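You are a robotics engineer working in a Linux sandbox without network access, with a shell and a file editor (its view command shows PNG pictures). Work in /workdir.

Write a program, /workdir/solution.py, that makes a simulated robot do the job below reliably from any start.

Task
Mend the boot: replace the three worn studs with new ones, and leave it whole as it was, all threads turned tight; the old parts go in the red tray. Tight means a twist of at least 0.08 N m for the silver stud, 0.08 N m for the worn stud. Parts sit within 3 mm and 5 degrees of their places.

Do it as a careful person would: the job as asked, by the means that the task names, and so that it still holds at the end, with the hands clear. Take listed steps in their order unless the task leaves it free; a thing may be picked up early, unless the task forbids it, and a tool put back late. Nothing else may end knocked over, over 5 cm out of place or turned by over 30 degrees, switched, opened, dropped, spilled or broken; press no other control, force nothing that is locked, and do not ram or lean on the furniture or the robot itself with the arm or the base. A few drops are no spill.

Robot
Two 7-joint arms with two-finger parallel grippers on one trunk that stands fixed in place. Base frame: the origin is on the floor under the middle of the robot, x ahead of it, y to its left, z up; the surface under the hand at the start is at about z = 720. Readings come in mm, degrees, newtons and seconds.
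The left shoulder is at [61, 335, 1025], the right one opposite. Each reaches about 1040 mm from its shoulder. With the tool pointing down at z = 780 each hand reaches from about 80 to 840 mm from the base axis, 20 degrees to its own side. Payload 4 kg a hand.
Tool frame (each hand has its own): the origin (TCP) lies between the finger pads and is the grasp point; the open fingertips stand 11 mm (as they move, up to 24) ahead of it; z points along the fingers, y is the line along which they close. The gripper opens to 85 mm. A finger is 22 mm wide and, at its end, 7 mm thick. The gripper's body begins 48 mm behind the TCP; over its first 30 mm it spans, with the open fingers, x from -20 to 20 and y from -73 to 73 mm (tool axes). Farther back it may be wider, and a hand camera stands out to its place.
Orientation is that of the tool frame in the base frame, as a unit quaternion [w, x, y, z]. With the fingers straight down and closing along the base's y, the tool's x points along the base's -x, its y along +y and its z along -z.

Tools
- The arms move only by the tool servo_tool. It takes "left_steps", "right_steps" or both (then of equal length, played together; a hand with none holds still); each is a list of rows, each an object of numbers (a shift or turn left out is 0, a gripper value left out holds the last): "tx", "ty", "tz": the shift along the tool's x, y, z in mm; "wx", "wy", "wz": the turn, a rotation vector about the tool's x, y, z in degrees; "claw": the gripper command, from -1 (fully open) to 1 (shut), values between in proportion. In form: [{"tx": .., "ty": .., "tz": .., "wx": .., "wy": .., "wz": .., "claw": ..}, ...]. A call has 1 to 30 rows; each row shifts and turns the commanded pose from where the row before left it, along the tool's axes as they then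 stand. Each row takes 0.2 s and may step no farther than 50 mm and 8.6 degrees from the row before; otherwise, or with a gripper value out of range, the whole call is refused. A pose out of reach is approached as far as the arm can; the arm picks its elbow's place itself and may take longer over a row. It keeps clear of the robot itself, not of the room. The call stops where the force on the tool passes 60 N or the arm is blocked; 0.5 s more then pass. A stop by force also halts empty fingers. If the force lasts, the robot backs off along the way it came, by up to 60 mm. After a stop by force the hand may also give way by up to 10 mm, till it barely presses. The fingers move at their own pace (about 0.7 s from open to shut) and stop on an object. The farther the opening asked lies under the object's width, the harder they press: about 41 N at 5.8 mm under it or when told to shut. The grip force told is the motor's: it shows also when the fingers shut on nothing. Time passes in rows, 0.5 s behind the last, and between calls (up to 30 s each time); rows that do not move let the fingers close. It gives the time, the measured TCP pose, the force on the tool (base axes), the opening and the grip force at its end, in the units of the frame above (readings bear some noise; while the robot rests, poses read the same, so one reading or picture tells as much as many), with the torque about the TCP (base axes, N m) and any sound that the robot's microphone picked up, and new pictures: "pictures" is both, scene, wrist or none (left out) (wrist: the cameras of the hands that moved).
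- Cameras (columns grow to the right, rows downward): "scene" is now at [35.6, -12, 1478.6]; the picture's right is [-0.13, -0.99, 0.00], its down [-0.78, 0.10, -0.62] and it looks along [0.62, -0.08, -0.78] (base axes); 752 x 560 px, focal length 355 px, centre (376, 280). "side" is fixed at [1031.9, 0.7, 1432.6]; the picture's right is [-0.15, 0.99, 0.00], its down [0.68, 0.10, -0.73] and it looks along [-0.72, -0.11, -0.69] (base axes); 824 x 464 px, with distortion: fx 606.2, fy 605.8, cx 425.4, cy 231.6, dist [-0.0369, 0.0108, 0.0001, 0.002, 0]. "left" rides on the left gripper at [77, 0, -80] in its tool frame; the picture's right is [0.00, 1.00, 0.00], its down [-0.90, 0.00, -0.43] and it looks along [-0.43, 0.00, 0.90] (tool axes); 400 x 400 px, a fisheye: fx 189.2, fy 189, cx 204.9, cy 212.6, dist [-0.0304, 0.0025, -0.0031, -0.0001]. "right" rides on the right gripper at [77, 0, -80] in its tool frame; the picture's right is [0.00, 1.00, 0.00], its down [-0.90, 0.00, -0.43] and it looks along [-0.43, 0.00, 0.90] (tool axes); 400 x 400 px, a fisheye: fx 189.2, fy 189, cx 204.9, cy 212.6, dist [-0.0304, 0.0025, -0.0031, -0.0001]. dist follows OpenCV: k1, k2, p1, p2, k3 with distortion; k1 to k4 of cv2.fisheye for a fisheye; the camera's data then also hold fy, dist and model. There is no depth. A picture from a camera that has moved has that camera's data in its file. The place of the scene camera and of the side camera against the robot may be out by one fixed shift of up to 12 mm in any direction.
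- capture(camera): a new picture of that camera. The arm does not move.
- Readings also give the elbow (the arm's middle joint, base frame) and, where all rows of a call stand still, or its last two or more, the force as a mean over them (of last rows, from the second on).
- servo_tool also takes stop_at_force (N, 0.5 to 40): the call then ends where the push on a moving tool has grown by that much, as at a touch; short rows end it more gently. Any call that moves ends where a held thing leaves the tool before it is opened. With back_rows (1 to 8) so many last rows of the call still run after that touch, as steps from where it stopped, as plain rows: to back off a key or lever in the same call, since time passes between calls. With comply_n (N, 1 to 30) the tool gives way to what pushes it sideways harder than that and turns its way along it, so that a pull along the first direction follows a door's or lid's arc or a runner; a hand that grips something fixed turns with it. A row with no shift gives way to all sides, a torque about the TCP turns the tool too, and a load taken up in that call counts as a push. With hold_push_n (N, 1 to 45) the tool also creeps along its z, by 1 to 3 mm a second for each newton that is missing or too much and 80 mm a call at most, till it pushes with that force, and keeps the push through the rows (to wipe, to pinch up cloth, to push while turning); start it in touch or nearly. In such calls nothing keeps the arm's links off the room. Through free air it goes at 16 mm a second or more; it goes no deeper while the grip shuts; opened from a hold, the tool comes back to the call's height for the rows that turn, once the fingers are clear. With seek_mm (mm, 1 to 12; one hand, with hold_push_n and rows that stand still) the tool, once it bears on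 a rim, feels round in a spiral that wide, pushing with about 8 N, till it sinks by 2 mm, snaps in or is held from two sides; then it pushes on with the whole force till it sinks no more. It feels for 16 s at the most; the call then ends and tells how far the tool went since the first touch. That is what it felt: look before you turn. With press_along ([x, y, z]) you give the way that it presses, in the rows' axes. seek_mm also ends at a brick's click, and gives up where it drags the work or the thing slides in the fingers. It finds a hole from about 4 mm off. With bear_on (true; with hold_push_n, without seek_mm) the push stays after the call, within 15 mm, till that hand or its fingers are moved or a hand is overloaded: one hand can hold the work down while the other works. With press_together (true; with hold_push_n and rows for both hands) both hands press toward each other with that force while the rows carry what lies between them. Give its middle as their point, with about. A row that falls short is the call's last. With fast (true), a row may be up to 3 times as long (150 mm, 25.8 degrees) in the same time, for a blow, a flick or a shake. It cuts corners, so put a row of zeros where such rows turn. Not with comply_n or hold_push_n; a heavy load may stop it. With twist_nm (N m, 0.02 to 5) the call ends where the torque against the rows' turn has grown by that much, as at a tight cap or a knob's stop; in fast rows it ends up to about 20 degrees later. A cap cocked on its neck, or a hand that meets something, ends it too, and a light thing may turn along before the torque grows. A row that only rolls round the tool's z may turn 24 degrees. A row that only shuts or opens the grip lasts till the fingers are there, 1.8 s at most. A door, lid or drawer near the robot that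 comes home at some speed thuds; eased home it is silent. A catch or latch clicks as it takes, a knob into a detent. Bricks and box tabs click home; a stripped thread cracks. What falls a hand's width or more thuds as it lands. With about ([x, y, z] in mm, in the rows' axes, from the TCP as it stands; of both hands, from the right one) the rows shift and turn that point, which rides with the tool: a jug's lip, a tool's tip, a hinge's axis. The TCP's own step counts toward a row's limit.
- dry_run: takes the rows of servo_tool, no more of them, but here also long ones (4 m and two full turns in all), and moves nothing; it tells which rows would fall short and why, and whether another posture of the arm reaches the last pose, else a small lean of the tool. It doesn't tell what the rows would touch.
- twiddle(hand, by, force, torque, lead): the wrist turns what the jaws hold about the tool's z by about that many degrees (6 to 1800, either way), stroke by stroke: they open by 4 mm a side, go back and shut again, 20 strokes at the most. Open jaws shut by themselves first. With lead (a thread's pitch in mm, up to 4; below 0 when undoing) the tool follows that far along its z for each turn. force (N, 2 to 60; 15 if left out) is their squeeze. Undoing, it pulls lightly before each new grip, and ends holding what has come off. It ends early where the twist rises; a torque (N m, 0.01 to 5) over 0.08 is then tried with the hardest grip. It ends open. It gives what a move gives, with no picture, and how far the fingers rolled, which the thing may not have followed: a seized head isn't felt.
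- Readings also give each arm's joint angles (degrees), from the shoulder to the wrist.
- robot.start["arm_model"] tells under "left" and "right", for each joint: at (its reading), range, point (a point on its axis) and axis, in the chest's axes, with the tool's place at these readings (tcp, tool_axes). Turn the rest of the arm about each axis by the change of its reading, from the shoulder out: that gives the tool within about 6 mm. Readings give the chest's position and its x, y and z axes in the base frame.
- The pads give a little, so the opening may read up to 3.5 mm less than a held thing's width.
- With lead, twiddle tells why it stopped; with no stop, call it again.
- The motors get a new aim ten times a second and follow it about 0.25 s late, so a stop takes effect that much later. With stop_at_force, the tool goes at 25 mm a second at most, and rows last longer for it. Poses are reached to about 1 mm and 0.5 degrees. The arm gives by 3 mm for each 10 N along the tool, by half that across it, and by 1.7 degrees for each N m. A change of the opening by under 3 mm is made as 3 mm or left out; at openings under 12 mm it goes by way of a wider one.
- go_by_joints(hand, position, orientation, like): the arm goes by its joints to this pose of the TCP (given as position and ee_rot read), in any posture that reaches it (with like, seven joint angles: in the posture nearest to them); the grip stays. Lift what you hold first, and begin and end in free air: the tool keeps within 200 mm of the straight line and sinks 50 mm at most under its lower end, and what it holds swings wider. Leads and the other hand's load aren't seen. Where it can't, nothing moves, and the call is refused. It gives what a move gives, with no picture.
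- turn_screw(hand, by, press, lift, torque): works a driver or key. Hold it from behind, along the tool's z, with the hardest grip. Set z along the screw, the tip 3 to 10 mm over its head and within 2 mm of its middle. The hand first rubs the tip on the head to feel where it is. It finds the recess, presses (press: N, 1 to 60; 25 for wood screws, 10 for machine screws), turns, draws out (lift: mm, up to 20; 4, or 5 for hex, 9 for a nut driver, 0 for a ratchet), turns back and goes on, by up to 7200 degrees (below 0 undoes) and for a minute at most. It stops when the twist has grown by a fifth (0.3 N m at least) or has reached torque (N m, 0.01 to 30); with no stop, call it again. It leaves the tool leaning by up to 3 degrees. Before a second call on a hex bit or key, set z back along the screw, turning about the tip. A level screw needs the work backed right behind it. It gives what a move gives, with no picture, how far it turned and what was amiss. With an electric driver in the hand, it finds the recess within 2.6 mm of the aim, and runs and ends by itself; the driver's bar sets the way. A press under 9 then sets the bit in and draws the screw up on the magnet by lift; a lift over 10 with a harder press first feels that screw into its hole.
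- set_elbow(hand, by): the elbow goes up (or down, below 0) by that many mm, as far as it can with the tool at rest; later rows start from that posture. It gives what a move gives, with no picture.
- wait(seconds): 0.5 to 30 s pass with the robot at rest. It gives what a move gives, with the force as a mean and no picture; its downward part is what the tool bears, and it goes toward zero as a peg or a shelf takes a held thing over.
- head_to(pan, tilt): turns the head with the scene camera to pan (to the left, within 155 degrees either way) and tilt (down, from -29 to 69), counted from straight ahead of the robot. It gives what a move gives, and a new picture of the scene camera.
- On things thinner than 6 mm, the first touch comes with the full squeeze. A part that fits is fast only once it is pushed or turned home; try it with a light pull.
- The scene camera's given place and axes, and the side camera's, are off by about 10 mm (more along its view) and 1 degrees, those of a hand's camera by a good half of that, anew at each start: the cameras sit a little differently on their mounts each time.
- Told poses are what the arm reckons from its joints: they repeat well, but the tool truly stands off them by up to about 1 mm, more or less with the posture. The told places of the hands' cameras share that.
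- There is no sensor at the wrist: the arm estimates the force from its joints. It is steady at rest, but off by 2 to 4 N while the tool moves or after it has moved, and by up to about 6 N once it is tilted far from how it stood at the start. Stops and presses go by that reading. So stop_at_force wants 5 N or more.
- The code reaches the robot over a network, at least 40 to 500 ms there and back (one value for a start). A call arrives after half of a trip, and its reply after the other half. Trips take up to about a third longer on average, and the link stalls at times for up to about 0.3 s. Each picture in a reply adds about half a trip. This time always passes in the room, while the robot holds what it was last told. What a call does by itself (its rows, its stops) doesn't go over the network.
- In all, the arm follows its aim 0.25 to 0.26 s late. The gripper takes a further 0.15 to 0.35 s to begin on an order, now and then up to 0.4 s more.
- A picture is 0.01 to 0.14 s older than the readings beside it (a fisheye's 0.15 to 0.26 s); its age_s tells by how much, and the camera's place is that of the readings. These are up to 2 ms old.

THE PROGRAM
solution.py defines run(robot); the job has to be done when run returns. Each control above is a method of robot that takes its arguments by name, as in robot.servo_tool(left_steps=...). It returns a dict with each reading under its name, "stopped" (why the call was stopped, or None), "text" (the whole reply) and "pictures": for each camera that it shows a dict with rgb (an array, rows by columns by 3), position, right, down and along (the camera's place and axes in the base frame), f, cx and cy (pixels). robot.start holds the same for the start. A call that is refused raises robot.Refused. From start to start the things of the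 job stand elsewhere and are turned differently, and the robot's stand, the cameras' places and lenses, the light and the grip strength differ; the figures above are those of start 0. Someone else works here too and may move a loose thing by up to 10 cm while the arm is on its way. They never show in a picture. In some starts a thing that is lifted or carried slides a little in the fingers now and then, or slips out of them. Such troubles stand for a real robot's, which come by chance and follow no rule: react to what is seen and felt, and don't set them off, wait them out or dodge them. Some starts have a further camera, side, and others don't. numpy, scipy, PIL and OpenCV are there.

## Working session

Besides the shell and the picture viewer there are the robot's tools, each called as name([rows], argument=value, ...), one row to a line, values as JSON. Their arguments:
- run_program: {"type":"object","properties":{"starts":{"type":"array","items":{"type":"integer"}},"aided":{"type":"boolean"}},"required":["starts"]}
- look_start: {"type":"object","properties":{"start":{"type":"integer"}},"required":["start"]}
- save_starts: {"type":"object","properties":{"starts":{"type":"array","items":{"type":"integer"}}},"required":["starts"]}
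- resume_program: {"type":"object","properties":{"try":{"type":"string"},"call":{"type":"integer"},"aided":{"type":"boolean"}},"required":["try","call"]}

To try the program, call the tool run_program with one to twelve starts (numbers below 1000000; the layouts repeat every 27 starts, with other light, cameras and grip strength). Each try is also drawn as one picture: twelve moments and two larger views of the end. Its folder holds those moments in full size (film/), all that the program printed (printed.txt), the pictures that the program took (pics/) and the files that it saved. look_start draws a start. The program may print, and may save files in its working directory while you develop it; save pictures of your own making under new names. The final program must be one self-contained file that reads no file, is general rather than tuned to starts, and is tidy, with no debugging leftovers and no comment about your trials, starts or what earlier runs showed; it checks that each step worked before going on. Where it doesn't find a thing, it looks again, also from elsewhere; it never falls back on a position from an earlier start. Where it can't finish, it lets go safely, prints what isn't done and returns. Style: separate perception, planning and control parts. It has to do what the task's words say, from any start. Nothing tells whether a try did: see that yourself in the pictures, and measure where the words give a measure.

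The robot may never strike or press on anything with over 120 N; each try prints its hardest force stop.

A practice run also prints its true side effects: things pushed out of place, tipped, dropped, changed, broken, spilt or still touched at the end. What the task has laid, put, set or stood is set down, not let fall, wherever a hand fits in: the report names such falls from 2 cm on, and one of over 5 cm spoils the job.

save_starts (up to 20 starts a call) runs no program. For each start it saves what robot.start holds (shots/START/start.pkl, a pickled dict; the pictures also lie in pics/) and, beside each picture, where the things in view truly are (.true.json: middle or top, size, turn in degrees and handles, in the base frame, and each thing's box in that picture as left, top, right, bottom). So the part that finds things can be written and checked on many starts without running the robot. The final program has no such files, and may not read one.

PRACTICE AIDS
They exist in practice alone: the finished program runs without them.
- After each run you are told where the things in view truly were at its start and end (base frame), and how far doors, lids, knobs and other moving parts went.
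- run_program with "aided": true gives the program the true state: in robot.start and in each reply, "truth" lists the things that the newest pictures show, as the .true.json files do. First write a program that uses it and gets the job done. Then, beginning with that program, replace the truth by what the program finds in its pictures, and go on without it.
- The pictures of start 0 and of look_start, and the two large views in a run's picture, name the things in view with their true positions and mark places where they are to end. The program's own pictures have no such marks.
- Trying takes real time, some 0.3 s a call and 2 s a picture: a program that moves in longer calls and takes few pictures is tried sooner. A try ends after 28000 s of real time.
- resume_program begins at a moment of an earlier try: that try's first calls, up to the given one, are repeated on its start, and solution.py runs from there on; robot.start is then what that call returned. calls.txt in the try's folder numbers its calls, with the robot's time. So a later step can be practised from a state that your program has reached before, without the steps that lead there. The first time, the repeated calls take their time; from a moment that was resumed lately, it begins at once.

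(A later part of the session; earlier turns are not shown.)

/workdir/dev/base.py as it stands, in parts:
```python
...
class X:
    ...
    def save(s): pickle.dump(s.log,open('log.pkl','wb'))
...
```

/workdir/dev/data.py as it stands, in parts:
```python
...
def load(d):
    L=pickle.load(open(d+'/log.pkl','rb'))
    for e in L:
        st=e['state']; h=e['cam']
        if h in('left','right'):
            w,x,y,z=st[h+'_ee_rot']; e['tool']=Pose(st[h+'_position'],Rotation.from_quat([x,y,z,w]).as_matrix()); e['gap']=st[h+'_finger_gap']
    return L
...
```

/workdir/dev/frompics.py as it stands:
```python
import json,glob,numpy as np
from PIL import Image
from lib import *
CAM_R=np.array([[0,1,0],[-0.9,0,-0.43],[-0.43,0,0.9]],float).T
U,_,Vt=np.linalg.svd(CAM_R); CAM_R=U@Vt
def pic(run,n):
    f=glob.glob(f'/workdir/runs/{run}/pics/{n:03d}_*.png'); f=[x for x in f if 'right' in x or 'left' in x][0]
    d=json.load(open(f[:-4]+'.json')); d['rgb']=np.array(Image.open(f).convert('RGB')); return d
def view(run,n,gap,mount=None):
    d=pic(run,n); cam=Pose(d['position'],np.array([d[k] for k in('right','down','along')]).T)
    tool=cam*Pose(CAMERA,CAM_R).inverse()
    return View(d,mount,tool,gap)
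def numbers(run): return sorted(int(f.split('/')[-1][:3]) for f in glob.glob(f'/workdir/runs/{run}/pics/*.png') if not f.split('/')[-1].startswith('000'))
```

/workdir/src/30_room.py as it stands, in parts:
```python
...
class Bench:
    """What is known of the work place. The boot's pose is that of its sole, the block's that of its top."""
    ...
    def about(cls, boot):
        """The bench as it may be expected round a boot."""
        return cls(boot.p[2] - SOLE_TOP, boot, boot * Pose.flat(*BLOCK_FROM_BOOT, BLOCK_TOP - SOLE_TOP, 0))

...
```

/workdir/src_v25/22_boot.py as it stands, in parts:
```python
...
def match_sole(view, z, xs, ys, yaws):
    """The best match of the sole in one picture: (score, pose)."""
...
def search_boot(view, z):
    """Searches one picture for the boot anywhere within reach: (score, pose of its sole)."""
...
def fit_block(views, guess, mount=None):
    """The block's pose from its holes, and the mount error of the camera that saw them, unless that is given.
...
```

View /workdir/runs/026_start140/film.png

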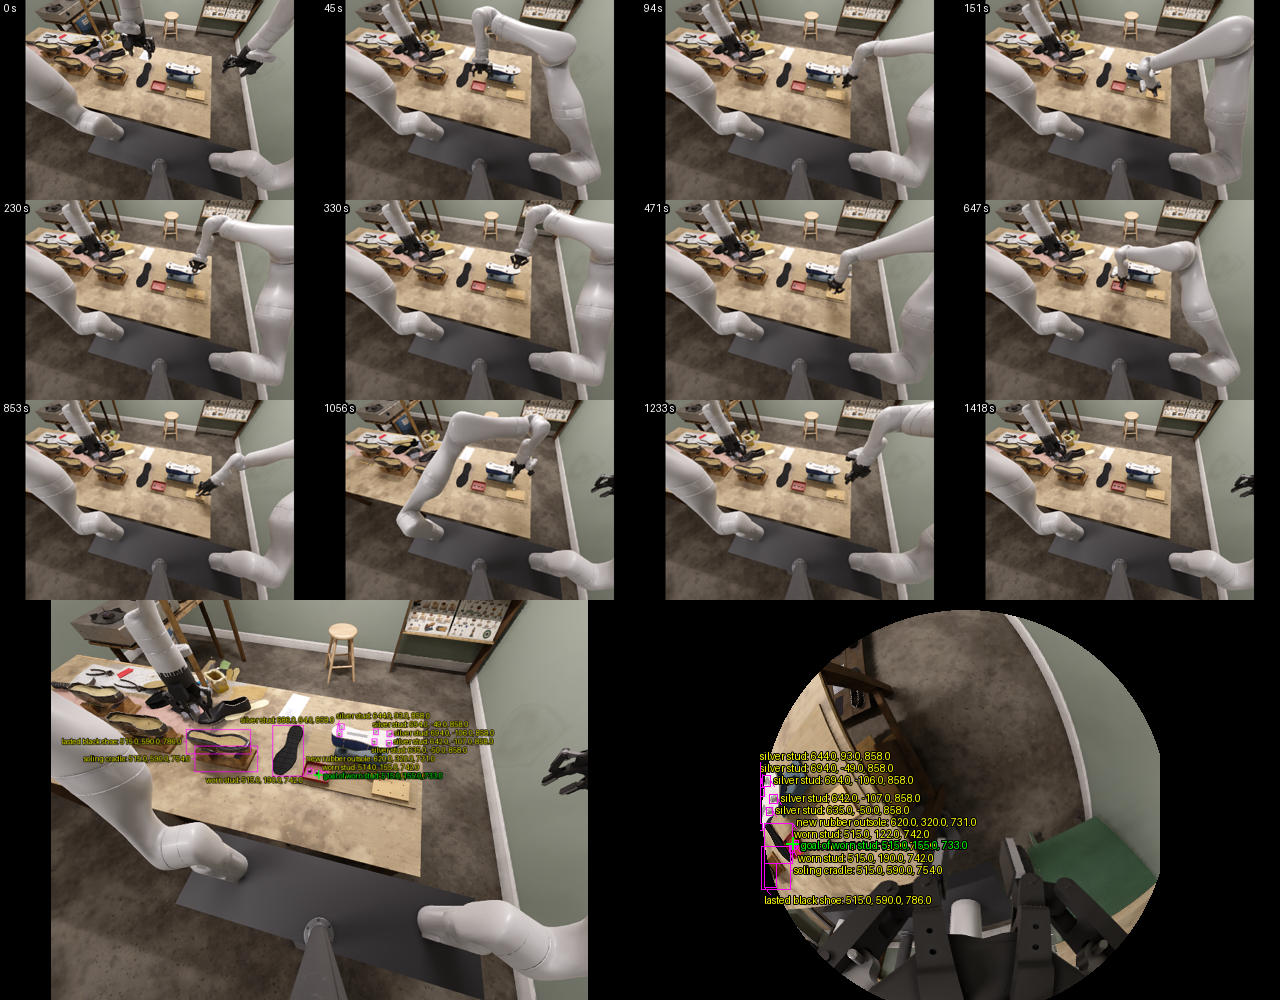

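run_program(starts=[146,147,148,149,151,152,153,154,155,156,158,159])

```text
start 146: the program ran to its end; ended at 1271 s after 511 calls; force stops 0; side effects: none; picture: runs/027_start146/film.png
truly, at the start (base frame, mm): silver stud middle [570.0, -286.0, 729.0], turned 171.0 degrees; silver stud middle [686.0, 93.0, 858.0], turned -90.0 degrees; silver stud middle [634.0, -50.0, 858.0], turned -90.0 degrees; silver stud middle [576.0, -123.0, 737.0], turned 11.0 degrees; silver stud middle [487.0, 12.0, 737.0], turned -2.0 degrees; silver stud middle [693.0, -107.0, 858.0], turned -90.0 degrees; worn stud middle [644.0, 93.0, 856.0], turned -90.0 degrees; worn stud middle [693.0, -50.0, 856.0], turned -90.0 degrees; worn stud middle [641.0, -107.0, 856.0], turned -90.0 degrees; stud tray top [515.0, 155.0, 733.0], turned -90.0 degrees; red tray middle [515.0, 155.0, 740.0], turned -90.0 degrees; blue football boot middle [665.0, -15.0, 790.0], turned -90.0 degrees; stud changing board middle [615.0, -15.0, 730.0], turned -90.0 degrees; new rubber outsole middle [620.0, 320.0, 731.0], turned -180.0 degrees
truly, at the end (base frame, mm): silver stud middle [645.0, 94.0, 858.0], turned 121.0 degrees; silver stud middle [687.0, 94.0, 858.0], turned -90.0 degrees; silver stud middle [635.0, -49.0, 858.0], turned -90.0 degrees; silver stud middle [643.0, -106.0, 858.0], turned -15.0 degrees; silver stud middle [694.0, -49.0, 858.0], turned 107.0 degrees; silver stud middle [695.0, -106.0, 858.0], turned -90.0 degrees; worn stud middle [514.0, 155.0, 742.0], turned 0.0 degrees; worn stud middle [515.0, 123.0, 742.0], turned 180.0 degrees; worn stud middle [517.0, 191.0, 742.0], turned -180.0 degrees; stud tray top [515.0, 156.0, 733.0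], turned -90.0 degrees; lasted black shoe middle [515.0, 590.0, 786.0], turned -90.0 degrees; soling cradle middle [515.0, 590.0, 754.0], turned -90.0 degrees; new rubber outsole middle [620.0, 320.0, 731.0], turned -180.0 degrees
Setback: the stud slipped out of the fingers.

start 147: the program ran to its end; ended at 1314 s after 496 calls; force stops 0; side effects: none; picture: runs/027_start147/film.png
truly, at the start (base frame, mm): silver stud middle [745.0, -187.0, 737.0], turned -156.0 degrees; silver stud middle [686.0, 93.0, 858.0], turned -90.0 degrees; silver stud middle [634.0, -50.0, 858.0], turned -90.0 degrees; silver stud middle [452.0, -111.0, 737.0], turned -72.0 degrees; silver stud middle [549.0, 37.0, 737.0], turned 156.0 degrees; silver stud middle [693.0, -107.0, 858.0], turned -90.0 degrees; worn stud middle [644.0, 93.0, 856.0], turned -90.0 degrees; worn stud middle [693.0, -50.0, 856.0], turned -90.0 degrees; worn stud middle [641.0, -107.0, 856.0], turned -90.0 degrees; stud tray top [515.0, 155.0, 733.0], turned -90.0 degrees; red tray middle [515.0, 155.0, 740.0], turned -90.0 degrees; blue football boot middle [665.0, -15.0, 790.0], turned -90.0 degrees
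truly, at the end (base frame, mm): silver stud middle [645.0, 94.0, 858.0], turned 61.0 degrees; silver stud middle [687.0, 94.0, 858.0], turned -90.0 degrees; silver stud middle [635.0, -49.0, 858.0], turned -90.0 degrees; silver stud middle [694.0, -49.0, 858.0], turned -73.0 degrees; silver stud middle [643.0, -106.0, 858.0], turned -74.0 degrees; silver stud middle [695.0, -106.0, 858.0], turned -90.0 degrees; worn stud middle [515.0, 155.0, 742.0], turned 0.0 degrees; worn stud middle [515.0, 122.0, 742.0], turned 180.0 degrees; worn stud middle [515.0, 191.0, 742.0], turned -180.0 degrees; stud tray top [515.0, 156.0, 733.0], turned -90.0 degrees; lasted black shoe middle [515.0, 590.0, 786.0], turned -90.0 degrees; soling cradle middle [515.0, 590.0, 754.0], turned -90.0 degrees; new rubber outsole middle [620.0, 320.0, 731.0], turned -180.0 degrees
Setback: the new stud is not where it was seen.

start 148: the program ran to its end; ended at 1305 s after 498 calls; force stops 0; side effects: none; picture: runs/027_start148/film.png
truly, at the start (base frame, mm): silver stud middle [560.0, 1.0, 737.0], turned 48.0 degrees; silver stud middle [686.0, 93.0, 858.0], turned -90.0 degrees; silver stud middle [634.0, -50.0, 858.0], turned -90.0 degrees; silver stud middle [537.0, -56.0, 737.0], turned -18.0 degrees; silver stud middle [576.0, -196.0, 737.0], turned 72.0 degrees; silver stud middle [693.0, -107.0, 858.0], turned -90.0 degrees; worn stud middle [644.0, 93.0, 856.0], turned -90.0 degrees; worn stud middle [693.0, -50.0, 856.0], turned -90.0 degrees; worn stud middle [641.0, -107.0, 856.0], turned -90.0 degrees; stud tray top [515.0, 155.0, 733.0], turned -90.0 degrees; red tray middle [515.0, 155.0, 740.0], turned -90.0 degrees; blue football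 boot middle [665.0, -15.0, 790.0], turned -90.0 degrees
truly, at the end (base frame, mm): silver stud middle [643.0, -106.0, 858.0], turned -73.0 degrees; silver stud middle [687.0, 94.0, 858.0], turned -90.0 degrees; silver stud middle [636.0, -49.0, 858.0], turned -90.0 degrees; silver stud middle [695.0, -48.0, 858.0], turned 108.0 degrees; silver stud middle [645.0, 94.0, 858.0], turned 60.0 degrees; silver stud middle [695.0, -105.0, 858.0], turned -90.0 degrees; worn stud middle [515.0, 156.0, 742.0], turned 0.0 degrees; worn stud middle [516.0, 123.0, 742.0], turned 180.0 degrees; worn stud middle [515.0, 191.0, 742.0], turned -180.0 degrees; stud tray top [515.0, 156.0, 733.0], turned -90.0 degrees; lasted black shoe middle [515.0, 590.0, 786.0], turned -90.0 degrees; soling cradle middle [515.0, 590.0, 754.0], turned -90.0 degrees; new rubber outsole middle [620.0, 320.0, 731.0], turned -180.0 degrees
Setback: the new stud is not where it was seen.

start 149: the program ran to its end; ended at 1659 s after 600 calls; force stops 0; side effects: none; picture: runs/027_start149/film.png
truly, at the start (base frame, mm): silver stud middle [509.0, -293.0, 729.0], turned -18.0 degrees; silver stud middle [686.0, 93.0, 858.0], turned -90.0 degrees; silver stud middle [634.0, -50.0, 858.0], turned -90.0 degrees; silver stud middle [510.0, 64.0, 737.0], turned 57.0 degrees; silver stud middle [563.0, -80.0, 738.0], turned 46.0 degrees; silver stud middle [693.0, -107.0, 858.0], turned -90.0 degrees; worn stud middle [644.0, 93.0, 856.0], turned -90.0 degrees; worn stud middle [693.0, -50.0, 856.0], turned -90.0 degrees; worn stud middle [641.0, -107.0, 856.0], turned -90.0 degrees; stud tray top [515.0, 155.0, 733.0], turned -90.0 degrees; red tray middle [515.0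, 155.0, 740.0], turned -90.0 degrees; blue football boot middle [665.0, -15.0, 790.0], turned -90.0 degrees; stud changing board middle [615.0, -15.0, 730.0], turned -90.0 degrees; new rubber outsole middle [620.0, 320.0, 731.0], turned -180.0 degrees
truly, at the end (base frame, mm): silver stud middle [645.0, 94.0, 858.0], turned 122.0 degrees; silver stud middle [687.0, 94.0, 858.0], turned -90.0 degrees; silver stud middle [634.0, -49.0, 858.0], turned -90.0 degrees; silver stud middle [693.0, -49.0, 858.0], turned 108.0 degrees; silver stud middle [641.0, -106.0, 858.0], turned 105.0 degrees; silver stud middle [693.0, -106.0, 858.0], turned -90.0 degrees; worn stud middle [515.0, 155.0, 742.0], turned -1.0 degrees; worn stud middle [515.0, 123.0, 742.0], turned 180.0 degrees; worn stud middle [515.0, 191.0, 742.0], turned 180.0 degrees; stud tray top [515.0, 156.0, 733.0], turned -90.0 degrees; lasted black shoe middle [515.0, 590.0, 786.0], turned -90.0 degrees; soling cradle middle [515.0, 590.0, 754.0], turned -90.0 degrees; new rubber outsole middle [620.0, 320.0, 731.0], turned -180.0 degrees
Setback: the stud slipped out of the fingers.
Setback: the fingers shut to 0 mm, which is not a stud.

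start 151: the program ran to its end; ended at 1265 s after 497 calls; force stops 0; side effects: none; picture: runs/027_start151/film.png
truly, at the start (base frame, mm): silver stud middle [533.0, -273.0, 737.0], turned 110.0 degrees; silver stud middle [686.0, 93.0, 858.0], turned -90.0 degrees; silver stud middle [634.0, -50.0, 858.0], turned -90.0 degrees; silver stud middle [628.0, -187.0, 737.0], turned 26.0 degrees; silver stud middle [459.0, -209.0, 737.0], turned -152.0 degrees; silver stud middle [693.0, -107.0, 858.0], turned -90.0 degrees; worn stud middle [644.0, 93.0, 856.0], turned -90.0 degrees; worn stud middle [693.0, -50.0, 856.0], turned -90.0 degrees; worn stud middle [641.0, -107.0, 856.0], turned -90.0 degrees; stud tray top [515.0, 155.0, 733.0], turned -90.0 degrees; red tray middle [515.0, 155.0, 740.0], turned -90.0 degrees; blue football boot middle [665.0, -15.0, 790.0], turned -90.0 degrees; stud changing board middle [615.0, -15.0, 730.0], turned -90.0 degrees; new rubber outsole middle [620.0, 320.0, 731.0], turned -180.0 degrees
truly, at the end (base frame, mm): silver stud middle [643.0, 93.0, 858.0], turned 60.0 degrees; silver stud middle [685.0, 92.0, 858.0], turned -90.0 degrees; silver stud middle [633.0, -50.0, 858.0], turned -90.0 degrees; silver stud middle [640.0, -107.0, 858.0], turned 105.0 degrees; silver stud middle [692.0, -51.0, 858.0], turned 108.0 degrees; silver stud middle [692.0, -108.0, 858.0], turned -90.0 degrees; worn stud middle [516.0, 156.0, 742.0], turned 0.0 degrees; worn stud middle [515.0, 120.0, 742.0], turned 180.0 degrees; worn stud middle [514.0, 189.0, 742.0], turned -180.0 degrees; stud tray top [515.0, 155.0, 733.0], turned -90.0 degrees; lasted black shoe middle [515.0, 590.0, 786.0], turned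 -90.0 degrees; soling cradle middle [515.0, 590.0, 754.0], turned -90.0 degrees; new rubber outsole middle [620.0, 320.0, 731.0], turned -180.0 degrees

start 152: the program ran to its end; ended at 1527 s after 627 calls; force stops 0; side effects: stud on the floor; picture: runs/027_start152/film.png
truly, at the start (base frame, mm): silver stud middle [590.0, 115.0, 737.0], turned 162.0 degrees; silver stud middle [686.0, 93.0, 858.0], turned -90.0 degrees; silver stud middle [634.0, -50.0, 858.0], turned -90.0 degrees; silver stud middle [459.0, -165.0, 738.0], turned 58.0 degrees; silver stud middle [594.0, -190.0, 737.0], turned -110.0 degrees; silver stud middle [693.0, -107.0, 858.0], turned -90.0 degrees; worn stud middle [644.0, 93.0, 856.0], turned -90.0 degrees; worn stud middle [693.0, -50.0, 856.0], turned -90.0 degrees; worn stud middle [641.0, -107.0, 856.0], turned -90.0 degrees; stud tray top [517.0, 73.0, 733.0], turned -90.0 degrees; red tray middle [517.0, 73.0, 740.0], turned -90.0 degrees; blue football boot middle [665.0, -15.0, 790.0], turned -90.0 degrees; new rubber outsole middle [620.0, 320.0, 731.0], turned -180.0 degrees
truly, at the end (base frame, mm): silver stud middle [318.0, -256.0, 8.0], turned 64.0 degrees; silver stud middle [687.0, 93.0, 858.0], turned -90.0 degrees; silver stud middle [636.0, -50.0, 858.0], turned -90.0 degrees; silver stud middle [695.0, -50.0, 858.0], turned 108.0 degrees; silver stud middle [643.0, -107.0, 858.0], turned 106.0 degrees; silver stud middle [695.0, -107.0, 858.0], turned -90.0 degrees; worn stud middle [645.0, 93.0, 856.0], turned -90.0 degrees; worn stud middle [519.0, 38.0, 742.0], turned -180.0 degrees; worn stud middle [518.0, 107.0, 742.0], turned -180.0 degrees; stud tray top [518.0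, 73.0, 733.0], turned -90.0 degrees; lasted black shoe middle [515.0, 590.0, 786.0], turned -90.0 degrees; soling cradle middle [515.0, 590.0, 754.0], turned -90.0 degrees; new rubber outsole middle [620.0, 320.0, 731.0], turned -180.0 degrees
Setback: the stud slipped out of the fingers.
Setback: the stud slipped out of the fingers.
Setback: the new stud is not where it was seen.
Setback: the new stud is not where it was seen.
Setback: the new stud is not where it was seen.
Setback: the new stud is not where it was seen.
Setback: the new stud is not where it was seen.
Setback: the new stud is not where it was seen.
Setback: the new stud is not where it was seen.
Setback: the new stud is not where it was seen.
Setback: the new stud is not where it was seen.
Not done: socket 5 has no tight new stud.

start 153: the program ran to its end; ended at 1173 s after 477 calls; force stops 0; side effects: none; picture: runs/027_start153/film.png
truly, at the start (base frame, mm): silver stud middle [496.0, -325.0, 737.0], turned -51.0 degrees; silver stud middle [564.0, -543.0, 858.0], turned 90.0 degrees; silver stud middle [616.0, -400.0, 858.0], turned 90.0 degrees; silver stud middle [672.0, -321.0, 737.0], turned -132.0 degrees; silver stud middle [704.0, -444.0, 737.0], turned 143.0 degrees; silver stud middle [557.0, -343.0, 858.0], turned 90.0 degrees; worn stud middle [606.0, -543.0, 856.0], turned 90.0 degrees; worn stud middle [557.0, -400.0, 856.0], turned 90.0 degrees; worn stud middle [609.0, -343.0, 856.0], turned 90.0 degrees; stud tray top [725.0, -544.0, 733.0], turned 172.0 degrees
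truly, at the end (base frame, mm): silver stud middle [605.0, -545.0, 858.0], turned 62.0 degrees; silver stud middle [563.0, -545.0, 858.0], turned 90.0 degrees; silver stud middle [614.0, -402.0, 858.0], turned 90.0 degrees; silver stud middle [555.0, -402.0, 858.0], turned 75.0 degrees; silver stud middle [607.0, -345.0, 858.0], turned 82.0 degrees; silver stud middle [555.0, -345.0, 858.0], turned 90.0 degrees; worn stud middle [740.0, -556.0, 742.0], turned 172.0 degrees; worn stud middle [690.0, -541.0, 742.0], turned -98.0 degrees; worn stud middle [744.0, -530.0, 742.0], turned 172.0 degrees; stud tray top [725.0, -545.0, 733.0], turned 172.0 degrees; blue football boot middle [583.0, -437.0, 790.0], turned 90.0 degrees; stud changing board middle [635.0, -436.0, 730.0], turned 90.0 degrees; red tray middle [725.0, -545.0, 740.0], turned 172.0 degrees; new rubber outsole middle [630.0, -770.0, 731.0], turned 0.0 degrees

start 154: the program ran to its end; ended at 1239 s after 482 calls; force stops 0; side effects: none; picture: runs/027_start154/film.png
truly, at the start (base frame, mm): silver stud middle [564.0, -182.0, 738.0], turned 94.0 degrees; silver stud middle [686.0, -7.0, 858.0], turned -90.0 degrees; silver stud middle [634.0, -150.0, 858.0], turned -90.0 degrees; silver stud middle [757.0, -107.0, 737.0], turned 32.0 degrees; silver stud middle [527.0, -105.0, 737.0], turned 131.0 degrees; silver stud middle [693.0, -207.0, 858.0], turned -90.0 degrees; worn stud middle [644.0, -7.0, 856.0], turned -90.0 degrees; worn stud middle [693.0, -150.0, 856.0], turned -90.0 degrees; worn stud middle [641.0, -207.0, 856.0], turned -90.0 degrees; stud tray top [515.0, 55.0, 733.0], turned -90.0 degrees; red tray middle [515.0, 55.0, 740.0], turned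 -90.0 degrees; new rubber outsole middle [620.0, 220.0, 731.0], turned -180.0 degrees; blue football boot middle [665.0, -115.0, 790.0], turned -90.0 degrees
truly, at the end (base frame, mm): silver stud middle [639.0, -206.0, 858.0], turned -84.0 degrees; silver stud middle [685.0, -6.0, 858.0], turned -90.0 degrees; silver stud middle [632.0, -149.0, 858.0], turned -90.0 degrees; silver stud middle [643.0, -6.0, 858.0], turned -66.0 degrees; silver stud middle [691.0, -149.0, 858.0], turned -79.0 degrees; silver stud middle [691.0, -206.0, 858.0], turned -90.0 degrees; worn stud middle [514.0, 55.0, 742.0], turned 180.0 degrees; worn stud middle [514.0, 22.0, 742.0], turned -180.0 degrees; worn stud middle [512.0, 89.0, 742.0], turned -180.0 degrees; stud tray top [515.0, 56.0, 733.0], turned -90.0 degrees; lasted black shoe middle [515.0, 490.0, 786.0], turned -90.0 degrees; soling cradle middle [515.0, 490.0, 754.0], turned -90.0 degrees; brown leather quarter middle [660.0, 703.0, 721.0], turned 90.0 degrees; black shoe upper middle [773.0, 630.0, 756.0], turned 128.0 degrees

start 155: the program ran to its end; ended at 1296 s after 534 calls; force stops 0; side effects: none; picture: runs/027_start155/film.png
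truly, at the start (base frame, mm): silver stud middle [583.0, -102.0, 737.0], turned 63.0 degrees; silver stud middle [686.0, 93.0, 858.0], turned -90.0 degrees; silver stud middle [634.0, -50.0, 858.0], turned -90.0 degrees; silver stud middle [813.0, -140.0, 728.0], turned -1.0 degrees; silver stud middle [581.0, -155.0, 737.0], turned 37.0 degrees; silver stud middle [693.0, -107.0, 858.0], turned -90.0 degrees; worn stud middle [644.0, 93.0, 856.0], turned -90.0 degrees; worn stud middle [693.0, -50.0, 856.0], turned -90.0 degrees; worn stud middle [641.0, -107.0, 856.0], turned -90.0 degrees; stud tray top [504.0, 14.0, 733.0], turned -123.0 degrees; new rubber outsole middle [620.0, 320.0, 731.0], turned -180.0 degrees; red tray middle [504.0, 14.0, 740.0], turned -123.0 degrees; blue football boot middle [665.0, -15.0, 790.0], turned -90.0 degrees; stud changing board middle [615.0, -15.0, 730.0], turned -90.0 degrees
truly, at the end (base frame, mm): silver stud middle [641.0, -107.0, 858.0], turned -75.0 degrees; silver stud middle [686.0, 93.0, 858.0], turned -90.0 degrees; silver stud middle [634.0, -50.0, 858.0], turned -90.0 degrees; silver stud middle [644.0, 93.0, 858.0], turned 121.0 degrees; silver stud middle [693.0, -50.0, 858.0], turned -71.0 degrees; silver stud middle [693.0, -107.0, 858.0], turned -90.0 degrees; worn stud middle [505.0, 14.0, 742.0], turned -34.0 degrees; worn stud middle [485.0, -16.0, 742.0], turned 147.0 degrees; worn stud middle [524.0, 41.0, 742.0], turned 146.0 degrees; stud tray top [504.0, 14.0, 733.0], turned -123.0 degrees; lasted black shoe middle [515.0, 590.0, 786.0], turned -90.0 degrees; soling cradle middle [515.0, 590.0, 754.0], turned -90.0 degrees; new rubber outsole middle [620.0, 320.0, 731.0], turned -180.0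 degrees
Setback: the fingers shut to 0 mm, which is not a stud.

start 156: the program ran to its end; ended at 1359 s after 565 calls; force stops 0; side effects: none; picture: runs/027_start156/film.png
truly, at the start (base frame, mm): silver stud middle [706.0, 69.0, 737.0], turned -37.0 degrees; silver stud middle [686.0, -7.0, 858.0], turned -90.0 degrees; silver stud middle [634.0, -150.0, 858.0], turned -90.0 degrees; silver stud middle [584.0, -358.0, 737.0], turned -159.0 degrees; silver stud middle [580.0, -150.0, 737.0], turned -150.0 degrees; silver stud middle [693.0, -207.0, 858.0], turned -90.0 degrees; worn stud middle [644.0, -7.0, 856.0], turned -90.0 degrees; worn stud middle [693.0, -150.0, 856.0], turned -90.0 degrees; worn stud middle [641.0, -207.0, 856.0], turned -90.0 degrees; stud tray top [515.0, 55.0, 733.0], turned -90.0 degrees; blue football boot middle [665.0, -115.0, 790.0], turned -90.0 degrees
truly, at the end (base frame, mm): silver stud middle [646.0, -9.0, 858.0], turned 111.0 degrees; silver stud middle [688.0, -9.0, 858.0], turned -90.0 degrees; silver stud middle [636.0, -152.0, 858.0], turned -90.0 degrees; silver stud middle [695.0, -152.0, 858.0], turned -81.0 degrees; silver stud middle [643.0, -209.0, 858.0], turned 96.0 degrees; silver stud middle [695.0, -209.0, 858.0], turned -90.0 degrees; worn stud middle [516.0, 53.0, 742.0], turned 180.0 degrees; worn stud middle [517.0, 19.0, 742.0], turned 180.0 degrees; worn stud middle [516.0, 87.0, 741.0], turned 12.0 degrees; stud tray top [516.0, 54.0, 733.0], turned -90.0 degrees; lasted black shoe middle [515.0, 490.0, 786.0], turned -90.0 degrees; soling cradle middle [515.0, 490.0, 754.0], turned -90.0 degrees; brown leather quarter middle [660.0, 703.0, 721.0], turned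 90.0 degrees; black shoe upper middle [773.0, 630.0, 756.0], turned 128.0 degrees
Setback: the stud slipped out of the fingers.
Setback: the stud slipped out of the fingers.

start 158: the program ran to its end; ended at 1200 s after 473 calls; force stops 0; side effects: none; picture: runs/027_start158/film.png
truly, at the start (base frame, mm): silver stud middle [513.0, -65.0, 737.0], turned 14.0 degrees; silver stud middle [686.0, 93.0, 858.0], turned -90.0 degrees; silver stud middle [634.0, -50.0, 858.0], turned -90.0 degrees; silver stud middle [743.0, -159.0, 737.0], turned -28.0 degrees; silver stud middle [455.0, -204.0, 737.0], turned 123.0 degrees; silver stud middle [693.0, -107.0, 858.0], turned -90.0 degrees; worn stud middle [644.0, 93.0, 856.0], turned -90.0 degrees; worn stud middle [693.0, -50.0, 856.0], turned -90.0 degrees; worn stud middle [641.0, -107.0, 856.0], turned -90.0 degrees; stud tray top [517.0, 46.0, 733.0], turned -177.0 degrees; red tray middle [517.0, 46.0, 740.0], turned -177.0 degrees; blue football boot middle [665.0, -15.0, 790.0], turned -90.0 degrees; stud changing board middle [615.0, -15.0, 730.0], turned -90.0 degrees; new rubber outsole middle [620.0, 320.0, 731.0], turned -180.0 degrees
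truly, at the end (base frame, mm): silver stud middle [692.0, -50.0, 858.0], turned -71.0 degrees; silver stud middle [686.0, 93.0, 858.0], turned -90.0 degrees; silver stud middle [633.0, -49.0, 858.0], turned -90.0 degrees; silver stud middle [644.0, 94.0, 858.0], turned -59.0 degrees; silver stud middle [639.0, -106.0, 858.0], turned -75.0 degrees; silver stud middle [691.0, -107.0, 858.0], turned -90.0 degrees; worn stud middle [517.0, 45.0, 742.0], turned -87.0 degrees; worn stud middle [550.0, 49.0, 742.0], turned -88.0 degrees; worn stud middle [482.0, 45.0, 742.0], turned 93.0 degrees; stud tray top [517.0, 46.0, 733.0], turned -177.0 degrees; lasted black shoe middle [515.0, 590.0, 786.0], turned -90.0 degrees; soling cradle middle [515.0, 590.0, 754.0], turned -90.0 degrees; new rubber outsole middle [620.0, 320.0, 731.0], turned -180.0 degrees

start 159: the program ran to its end; ended at 1320 s after 521 calls; force stops 0; side effects: none; picture: runs/027_start159/film.png
truly, at the start (base frame, mm): silver stud middle [758.0, -442.0, 737.0], turned 75.0 degrees; silver stud middle [564.0, -543.0, 858.0], turned 90.0 degrees; silver stud middle [616.0, -400.0, 858.0], turned 90.0 degrees; silver stud middle [679.0, -281.0, 737.0], turned -90.0 degrees; silver stud middle [492.0, -330.0, 737.0], turned -41.0 degrees; silver stud middle [557.0, -343.0, 858.0], turned 90.0 degrees; worn stud middle [606.0, -543.0, 856.0], turned 90.0 degrees; worn stud middle [557.0, -400.0, 856.0], turned 90.0 degrees; worn stud middle [609.0, -343.0, 856.0], turned 90.0 degrees; stud tray top [724.0, -543.0, 733.0], turned -157.0 degrees; blue football boot middle [585.0, -435.0, 790.0], turned 90.0 degrees; stud changing board middle [635.0, -435.0, 730.0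], turned 90.0 degrees
truly, at the end (base frame, mm): silver stud middle [596.0, -327.0, 858.0], turned 85.0 degrees; silver stud middle [551.0, -527.0, 858.0], turned 90.0 degrees; silver stud middle [603.0, -384.0, 858.0], turned 90.0 degrees; silver stud middle [544.0, -384.0, 858.0], turned 77.0 degrees; silver stud middle [593.0, -527.0, 858.0], turned 63.0 degrees; silver stud middle [544.0, -327.0, 858.0], turned 90.0 degrees; worn stud middle [724.0, -543.0, 742.0], turned -67.0 degrees; worn stud middle [689.0, -558.0, 741.0], turned 114.0 degrees; worn stud middle [754.0, -532.0, 742.0], turned -68.0 degrees; stud tray top [723.0, -544.0, 733.0], turned -157.0 degrees; blue football boot middle [572.0, -419.0, 790.0], turned 90.0 degrees; stud changing board middle [634.0, -436.0, 730.0], turned 90.0 degrees; red tray middle [723.0, -544.0, 740.0], turned -157.0 degrees; new rubber outsole middle [630.0, -770.0, 731.0], turned 0.0 degrees
Setback: the stud slipped out of the fingers.
Setback: the stud slipped out of the fingers.
```

```bash
cd /workdir; cat > dev/pm.py <<'P'
import sys,json,glob
from PIL import Image, ImageDraw
run=sys.argv[1]; a,b=int(sys.argv[2]),int(sys.argv[3]); size=int(sys.argv[4]) if len(sys.argv)>4 else 400
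fs=[f for f in sorted(glob.glob(f'/workdir/runs/{run}/pics/*.png')) if a<=int(f.split('/')[-1][:3])<=b]
cols=1600//size; W=Image.new('RGB',(1600,size*((len(fs)+cols-1)//cols)))
for i,f in enumerate(fs):
    m=Image.open(f).convert('RGB').resize((size,size),Image.LANCZOS); ImageDraw.Draw(m).text((3,3),f.split('/')[-1][:5],fill=(255,0,255)); W.paste(m,(i%cols*size,i//cols*size))
W.save('/workdir/m1.png')
P
cat > dev/pl.py <<'P'
import sys,json,glob
for f in sorted(glob.glob(f'/workdir/runs/{sys.argv[1]}/pics/*.json')):
    n=f.split('/')[-1]
    if not n.startswith('000'): print(n[:3]+n[4],','.join(str(round(v)) for v in json.load(open(f))['position']),end=' | ')
print()
P
python dev/pl.py 027_start152; echo; python dev/pl.py 027_start159
```

```text
008r 609,-53,1080 | 011r 609,-43,1080 | 013r 756,136,1030 | 015r 753,-58,1030 | 018r 725,-249,1030 | 020r 475,-259,1030 | 023r 480,-62,1030 | 025r 487,130,1030 | 028r 392,118,1030 | 030r 386,-135,1031 | 033r 470,-131,906 | 035r 536,-118,906 | 038r 559,-181,906 | 040r 502,-214,905 | 049r 472,-216,878 | 051r 507,-144,877 | 054r 432,-122,878 | 057r 518,-116,868 | 071r 609,-42,1079 | 073r 757,136,1028 | 075r 753,-57,1030 | 078r 726,-249,1030 | 080r 476,-259,1030 | 082r 481,-62,1030 | 085r 487,130,1030 | 087r 393,119,1030 | 090r 386,-135,1030 | 093r 514,121,880 | 095r 604,124,880 | 098r 598,99,880 | 102r 505,142,852 | 117r 496,-91,889 | 119r 569,-137,889 | 121r 492,-90,893 | 139r 608,-42,1083 | 141r 757,90,1031 | 143r 752,-102,1031 | 145r 726,-294,1030 | 147r 476,-305,1030 | 149r 482,-108,1029 | 152r 487,86,1030 | 154r 392,74,1030 | 156r 387,-181,1030 | 159r 606,-139,879 | 161r 646,-208,878 | 163r 559,-258,880 | 165r 570,-260,864 | 178r 554,-104,893 | 180r 537,-188,894 | 182r 487,-96,894 | 201r 515,-161,887 | 203r 527,-77,887 | 205r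 680,-70,991 | 208r 657,-158,992 | 244r 510,70,916 | 246r 518,183,880 | 250r 518,183,840 | 253r 676,-69,993 | 256r 656,-157,992 | 258r 514,-161,887 | 260r 526,-77,888 | 317r 470,-225,878 | 319r 507,-156,878 | 322r 432,-130,879 | 324r 532,-174,865 | 335r 558,-221,889 | 337r 532,-140,889 | 340r 500,-141,893 | 362r 536,-194,887 | 365r 503,-116,887 | 367r 699,2,992 | 369r 736,-80,992 | 401r 512,66,916 | 403r 519,114,879 | 407r 520,115,840 | 410r 700,0,992 | 413r 737,-80,992 | 415r 535,-193,886 | 417r 504,-114,887 | 461r 514,-248,888 | 463r 490,-165,889 | 469r 610,-42,1077 | 471r 756,136,1028 | 473r 753,-57,1030 | 475r 726,-248,1031 | 477r 476,-260,1031 | 479r 482,-63,1029 | 481r 486,131,1030 | 483r 392,119,1031 | 485r 387,-136,1030 | 487r 469,46,882 | 489r 536,91,882 | 491r 568,18,882 | 497r 608,-42,1081 | 499r 756,92,1030 | 501r 753,-102,1030 | 503r 726,-294,1030 | 505r 476,-305,1030 | 507r 481,-108,1030 | 509r 486,86,1030 | 511r 392,73,1030 | 513r 387,-181,1030 | 515r 513,-130,890 | 517r 494,-212,889 | 523r 608,-42,1080 | 525r 756,136,1029 | 527r 753,-58,1030 | 529r 725,-248,1030 | 531r 476,-260,1030 | 533r 482,-62,1030 | 535r 486,131,1029 | 537r 392,118,1030 | 539r 387,-135,1030 | 541r 480,137,881 | 543r 560,141,882 | 545r 550,63,882 | 551r 606,-41,1078 | 553r 756,137,1029 | 555r 753,-57,1030 | 557r 726,-248,1030 | 559r 477,-260,1030 | 561r 482,-63,1031 | 563r 487,130,1030 | 565r 392,119,1030 | 567r 387,-135,1030 | 569r 470,43,880 | 571r 536,87,881 | 573r 568,14,881 | 579r 609,-43,1082 | 581r 788,104,1030 | 583r 785,-88,1030 | 585r 758,-280,1031 | 587r 508,-292,1030 | 589r 513,-94,1030 | 591r 519,98,1029 | 593r 424,87,1030 | 595r 419,-167,1030 | 597r 513,-77,890 | 599r 502,-162,890 | 604r 607,-42,1080 | 606r 756,136,1030 | 608r 753,-57,1030 | 611r 725,-248,1030 | 613r 475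,-260,1030 | 615r 481,-63,1030 | 617r 487,130,1031 | 619r 392,119,1030 | 621r 386,-135,1030 | 623r 477,140,882 | 625r 556,145,883 | 627r 548,67,882 | 632r 606,-41,1080 | 634r 755,136,1030 | 636r 753,-57,1030 | 638r 726,-248,1030 | 640r 475,-261,1030 | 642r 480,-62,1030 | 644r 488,130,1030 | 647r 392,119,1029 | 649r 387,-134,1030 | 651r 488,10,877 | 653r 557,50,878 | 655r 584,-25,877 | 660r 609,-41,1080 | 662r 802,136,1030 | 664r 799,-57,1030 | 666r 771,-248,1031 | 668r 520,-260,1029 | 670r 526,-62,1030 | 672r 532,131,1029 | 674r 436,118,1030 | 676r 431,-135,1030 | 679r 465,-179,878 | 681r 504,-248,878 | 683r 430,-275,878 | 

008r 509,-442,1081 | 010r 529,-424,1080 | 013r 436,-587,1029 | 015r 702,-201,1030 | 018r 703,-400,1030 | 020r 707,-591,1030 | 023r 444,-172,1030 | 025r 294,-376,1030 | 028r 708,-241,906 | 030r 775,-248,906 | 033r 780,-314,906 | 035r 715,-330,906 | 044r 673,-334,877 | 046r 754,-275,878 | 049r 668,-269,878 | 052r 749,-281,864 | 065r 768,-300,889 | 068r 759,-216,889 | 070r 706,-216,894 | 092r 788,-379,887 | 094r 788,-293,888 | 097r 585,-360,993 | 099r 575,-450,992 | 142r 530,-424,1080 | 144r 435,-587,1029 | 146r 704,-201,1030 | 148r 703,-401,1030 | 150r 707,-592,1030 | 153r 445,-172,1030 | 155r 294,-375,1030 | 158r 718,-536,942 | 160r 860,-339,853 | 162r 922,-284,878 | 165r 852,-235,852 | 167r 940,-281,885 | 177r 718,-537,940 | 179r 764,-526,883 | 183r 765,-525,844 | 186r 557,-349,992 | 189r 599,-430,992 | 191r 807,-354,887 | 193r 758,-285,887 | 237r 538,-453,1001 | 239r 605,-410,1001 | 241r 552,-351,1001 | 243r 629,-306,921 | 258r 529,-423,1079 | 260r 436,-586,1029 | 262r 703,-201,1030 | 264r 705,-401,1030 | 266r 708,-592,1029 | 268r 445,-172,1030 | 270r 294,-376,1029 | 273r 722,-402,875 | 275r 804,-421,878 | 277r 771,-494,878 | 279r 776,-371,864 | 292r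 733,-260,890 | 294r 784,-328,890 | 296r 716,-259,893 | 317r 758,-354,887 | 319r 709,-284,887 | 321r 590,-274,992 | 323r 643,-347,992 | 356r 716,-548,916 | 358r 822,-501,881 | 362r 825,-503,844 | 365r 590,-274,991 | 367r 644,-347,992 | 369r 757,-354,886 | 371r 709,-284,886 | 416r 499,-346,878 | 418r 508,-331,903 | 420r 498,-316,927 | 422r 400,-257,818 | 434r 764,-353,890 | 436r 761,-268,889 | 438r 717,-261,893 | 456r 753,-399,888 | 459r 752,-273,887 | 461r 633,-493,992 | 463r 603,-578,993 | 499r 718,-537,917 | 501r 793,-514,880 | 505r 794,-514,844 | 508r 632,-493,992 | 510r 601,-578,992 | 512r 737,-379,888 | 514r 752,-272,887 | 558r 529,-424,1080 | 560r 436,-587,1030 | 562r 703,-201,1030 | 564r 703,-402,1031 | 566r 708,-592,1030 | 568r 446,-171,1029 | 570r 294,-375,1030 | 574r 718,-536,917 | 
```

```bash
cd /workdir; python - <<'P'
from PIL import Image, ImageDraw
run='027_start152'
ns=[49,57,71,80,82,93,102,117,121,139,147,149,469,477,479,485]
W=Image.new('RGB',(1600,1600))
for i,n in enumerate(ns):
    m=Image.open(f'runs/{run}/pics/{n:03d}_right.png').convert('RGB'); ImageDraw.Draw(m).text((3,3),str(n),fill=(255,0,255)); W.paste(m,(i%4*400,i//4*400))
W.save('m1.png')
P
sed -n 36,125p runs/027_start152/calls.txt | tr '\n' ';'
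```

```text
36 71.7 s servo_tool;37 87.0 s servo_tool;38 87.1 s capture;39 91.0 s servo_tool;40 91.1 s capture;41 95.0 s servo_tool;42 95.1 s capture;43 110.7 s servo_tool;44 110.8 s capture;45 113.0 s servo_tool;46 114.1 s servo_tool;47 115.1 s servo_tool;48 116.8 s servo_tool;49 118.2 s servo_tool;50 119.4 s servo_tool;51 121.4 s servo_tool;52 123.4 s servo_tool;53 125.7 s go_by_joints;54 130.4 s servo_tool;55 130.6 s capture;56 133.1 s servo_tool;57 133.2 s capture;58 135.4 s servo_tool;59 135.5 s capture;60 137.7 s servo_tool;61 137.9 s capture;62 140.5 s servo_tool;63 140.6 s capture;64 142.8 s servo_tool;65 143.0 s capture;66 145.2 s servo_tool;67 145.3 s capture;68 150.4 s servo_tool;69 150.5 s capture;70 153.1 s servo_tool;71 153.2 s capture;72 169.3 s servo_tool;73 169.5 s capture;74 175.8 s servo_tool;75 175.9 s capture;76 180.5 s servo_tool;77 180.7 s capture;78 191.1 s servo_tool;79 193.3 s servo_tool;80 193.4 s capture;81 195.6 s servo_tool;82 196.7 s servo_tool;83 197.7 s servo_tool;84 198.7 s servo_tool;85 199.8 s servo_tool;86 200.8 s servo_tool;87 202.2 s servo_tool;88 205.6 s servo_tool;89 207.1 s servo_tool;90 210.9 s servo_tool;91 212.7 s servo_tool;92 214.5 s servo_tool;93 214.7 s capture;94 218.7 s servo_tool;95 218.8 s capture;96 223.9 s servo_tool;97 224.1 s capture;98 225.2 s servo_tool;99 226.3 s servo_tool;100 227.3 s servo_tool;101 228.9 s servo_tool;102 231.5 s servo_tool;103 232.5 s servo_tool;104 233.5 s servo_tool;105 235.0 s servo_tool;106 236.4 s servo_tool;107 237.7 s servo_tool;108 239.7 s servo_tool;109 241.8 s servo_tool;110 248.1 s go_by_joints;111 252.9 s servo_tool;112 253.0 s capture;113 255.4 s servo_tool;114 255.5 s capture;115 257.7 s servo_tool;116 257.9 s capture;117 260.0 s servo_tool;118 260.2 s capture;119 262.8 s servo_tool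;120 262.9 s capture;121 265.1 s servo_tool;122 265.3 s capture;123 267.4 s servo_tool;124 267.6 s capture;125 272.6 s servo_tool;
```

View /workdir/m1.png

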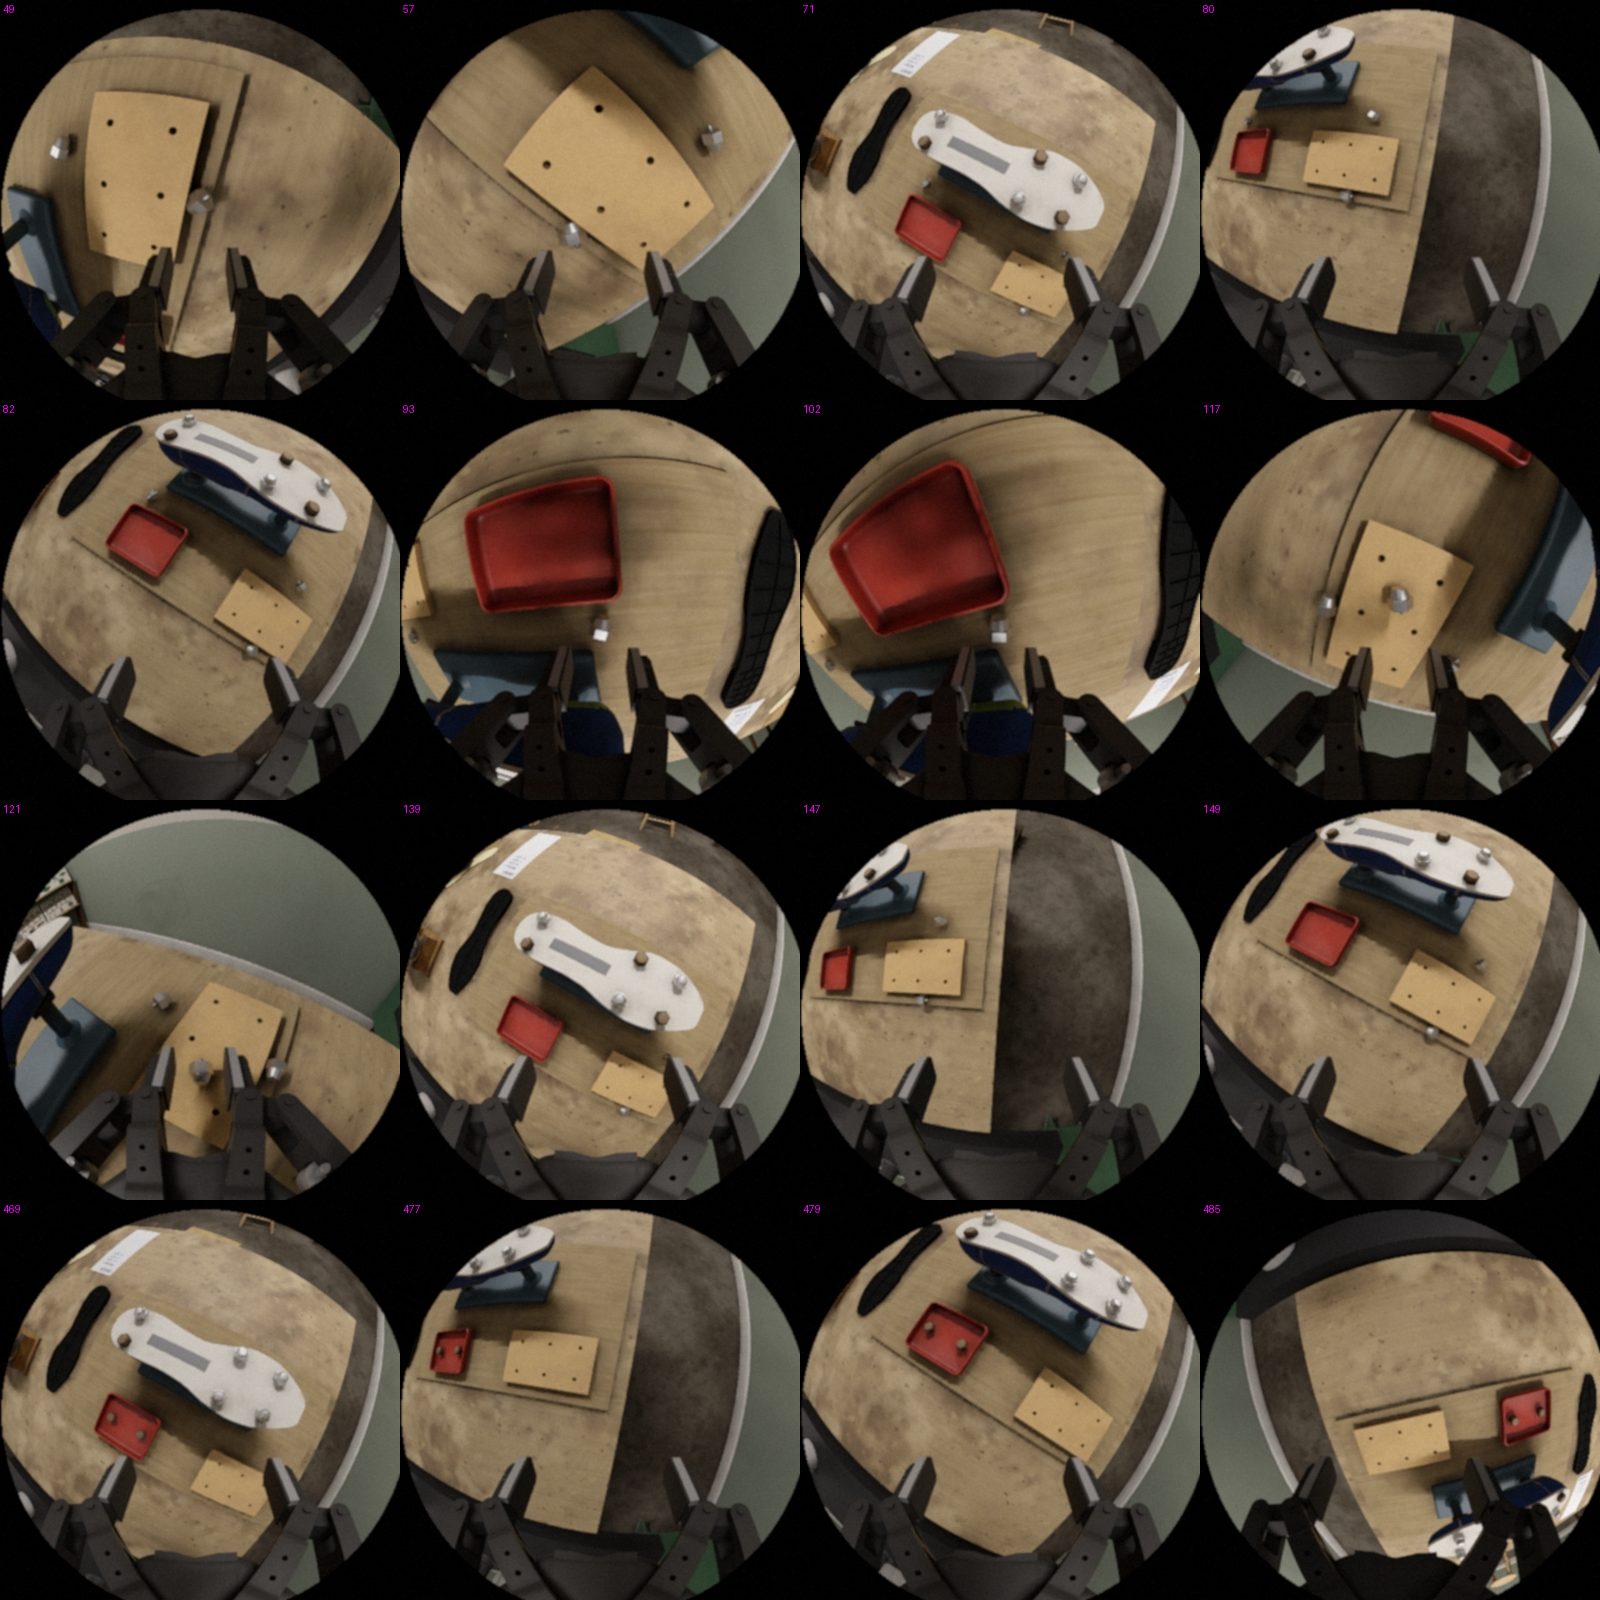

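```bash
cd /workdir; python - <<'P'
from PIL import Image, ImageDraw
run='027_start159'
ns=[10,142,186,189,237,239,241,243,258,321,365,416,418,420,422,461,508,558]
W=Image.new('RGB',(1600,1280))
for i,n in enumerate(ns):
    m=Image.open(f'runs/{run}/pics/{n:03d}_right.png').convert('RGB').resize((320,320),Image.LANCZOS); ImageDraw.Draw(m).text((3,3),str(n),fill=(255,0,255)); W.paste(m,(i%5*320,i//5*320))
W.save('m1.png')
P
cd dev; cat > t159.py <<'P'
from frompics import *
R='027_start159'
first=[view(R,n,85) for n in (10,13,15,18,20,23,25)]
near=[view(R,n,36) for n in (28,30,33,35)]
score,boot=search_boot(first[0],852)
bench=Bench.about(boot)
bench.block,mount=fit_block(first+near,bench.block)
for n in (10,142,258,558):
    s,b=search_boot(view(R,n,85,mount),852); print(n,round(s,2),b.p,b.yaw)
for n in (97,186,189,237,239,241,321,323,365,367,461,463,508):
    v=view(R,n,36,mount); s,b=match_sole(v,852,np.arange(560,600,1.),np.arange(-445,-405,1.),[89,90,91]); print(n,round(s,2),b.p,b.yaw)
P
python t159.py
```

```text
10 0.73 [ 584. -436.  852.] 90.5
142 0.74 [ 583. -436.  852.] 90.5
258 0.73 [ 572. -418.  852.] 90.5
558 0.74 [ 571. -419.  852.] 90.5
97 0.69 [ 584. -435.  852.] 91.0
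186 0.71 [ 583. -436.  852.] 90.0
189 0.69 [ 583. -434.  852.] 90.0
237 0.72 [ 583. -436.  852.] 90.0
239 0.71 [ 582. -435.  852.] 90.0
241 0.74 [ 582. -436.  852.] 90.0
321 0.63 [ 571. -418.  852.] 90.0
323 0.7 [ 572. -417.  852.] 90.0
365 0.65 [ 571. -419.  852.] 90.0
367 0.72 [ 571. -417.  852.] 91.0
461 0.65 [ 572. -419.  852.] 90.0
463 0.61 [ 572. -419.  852.] 90.0
508 0.66 [ 571. -419.  852.] 90.0
```

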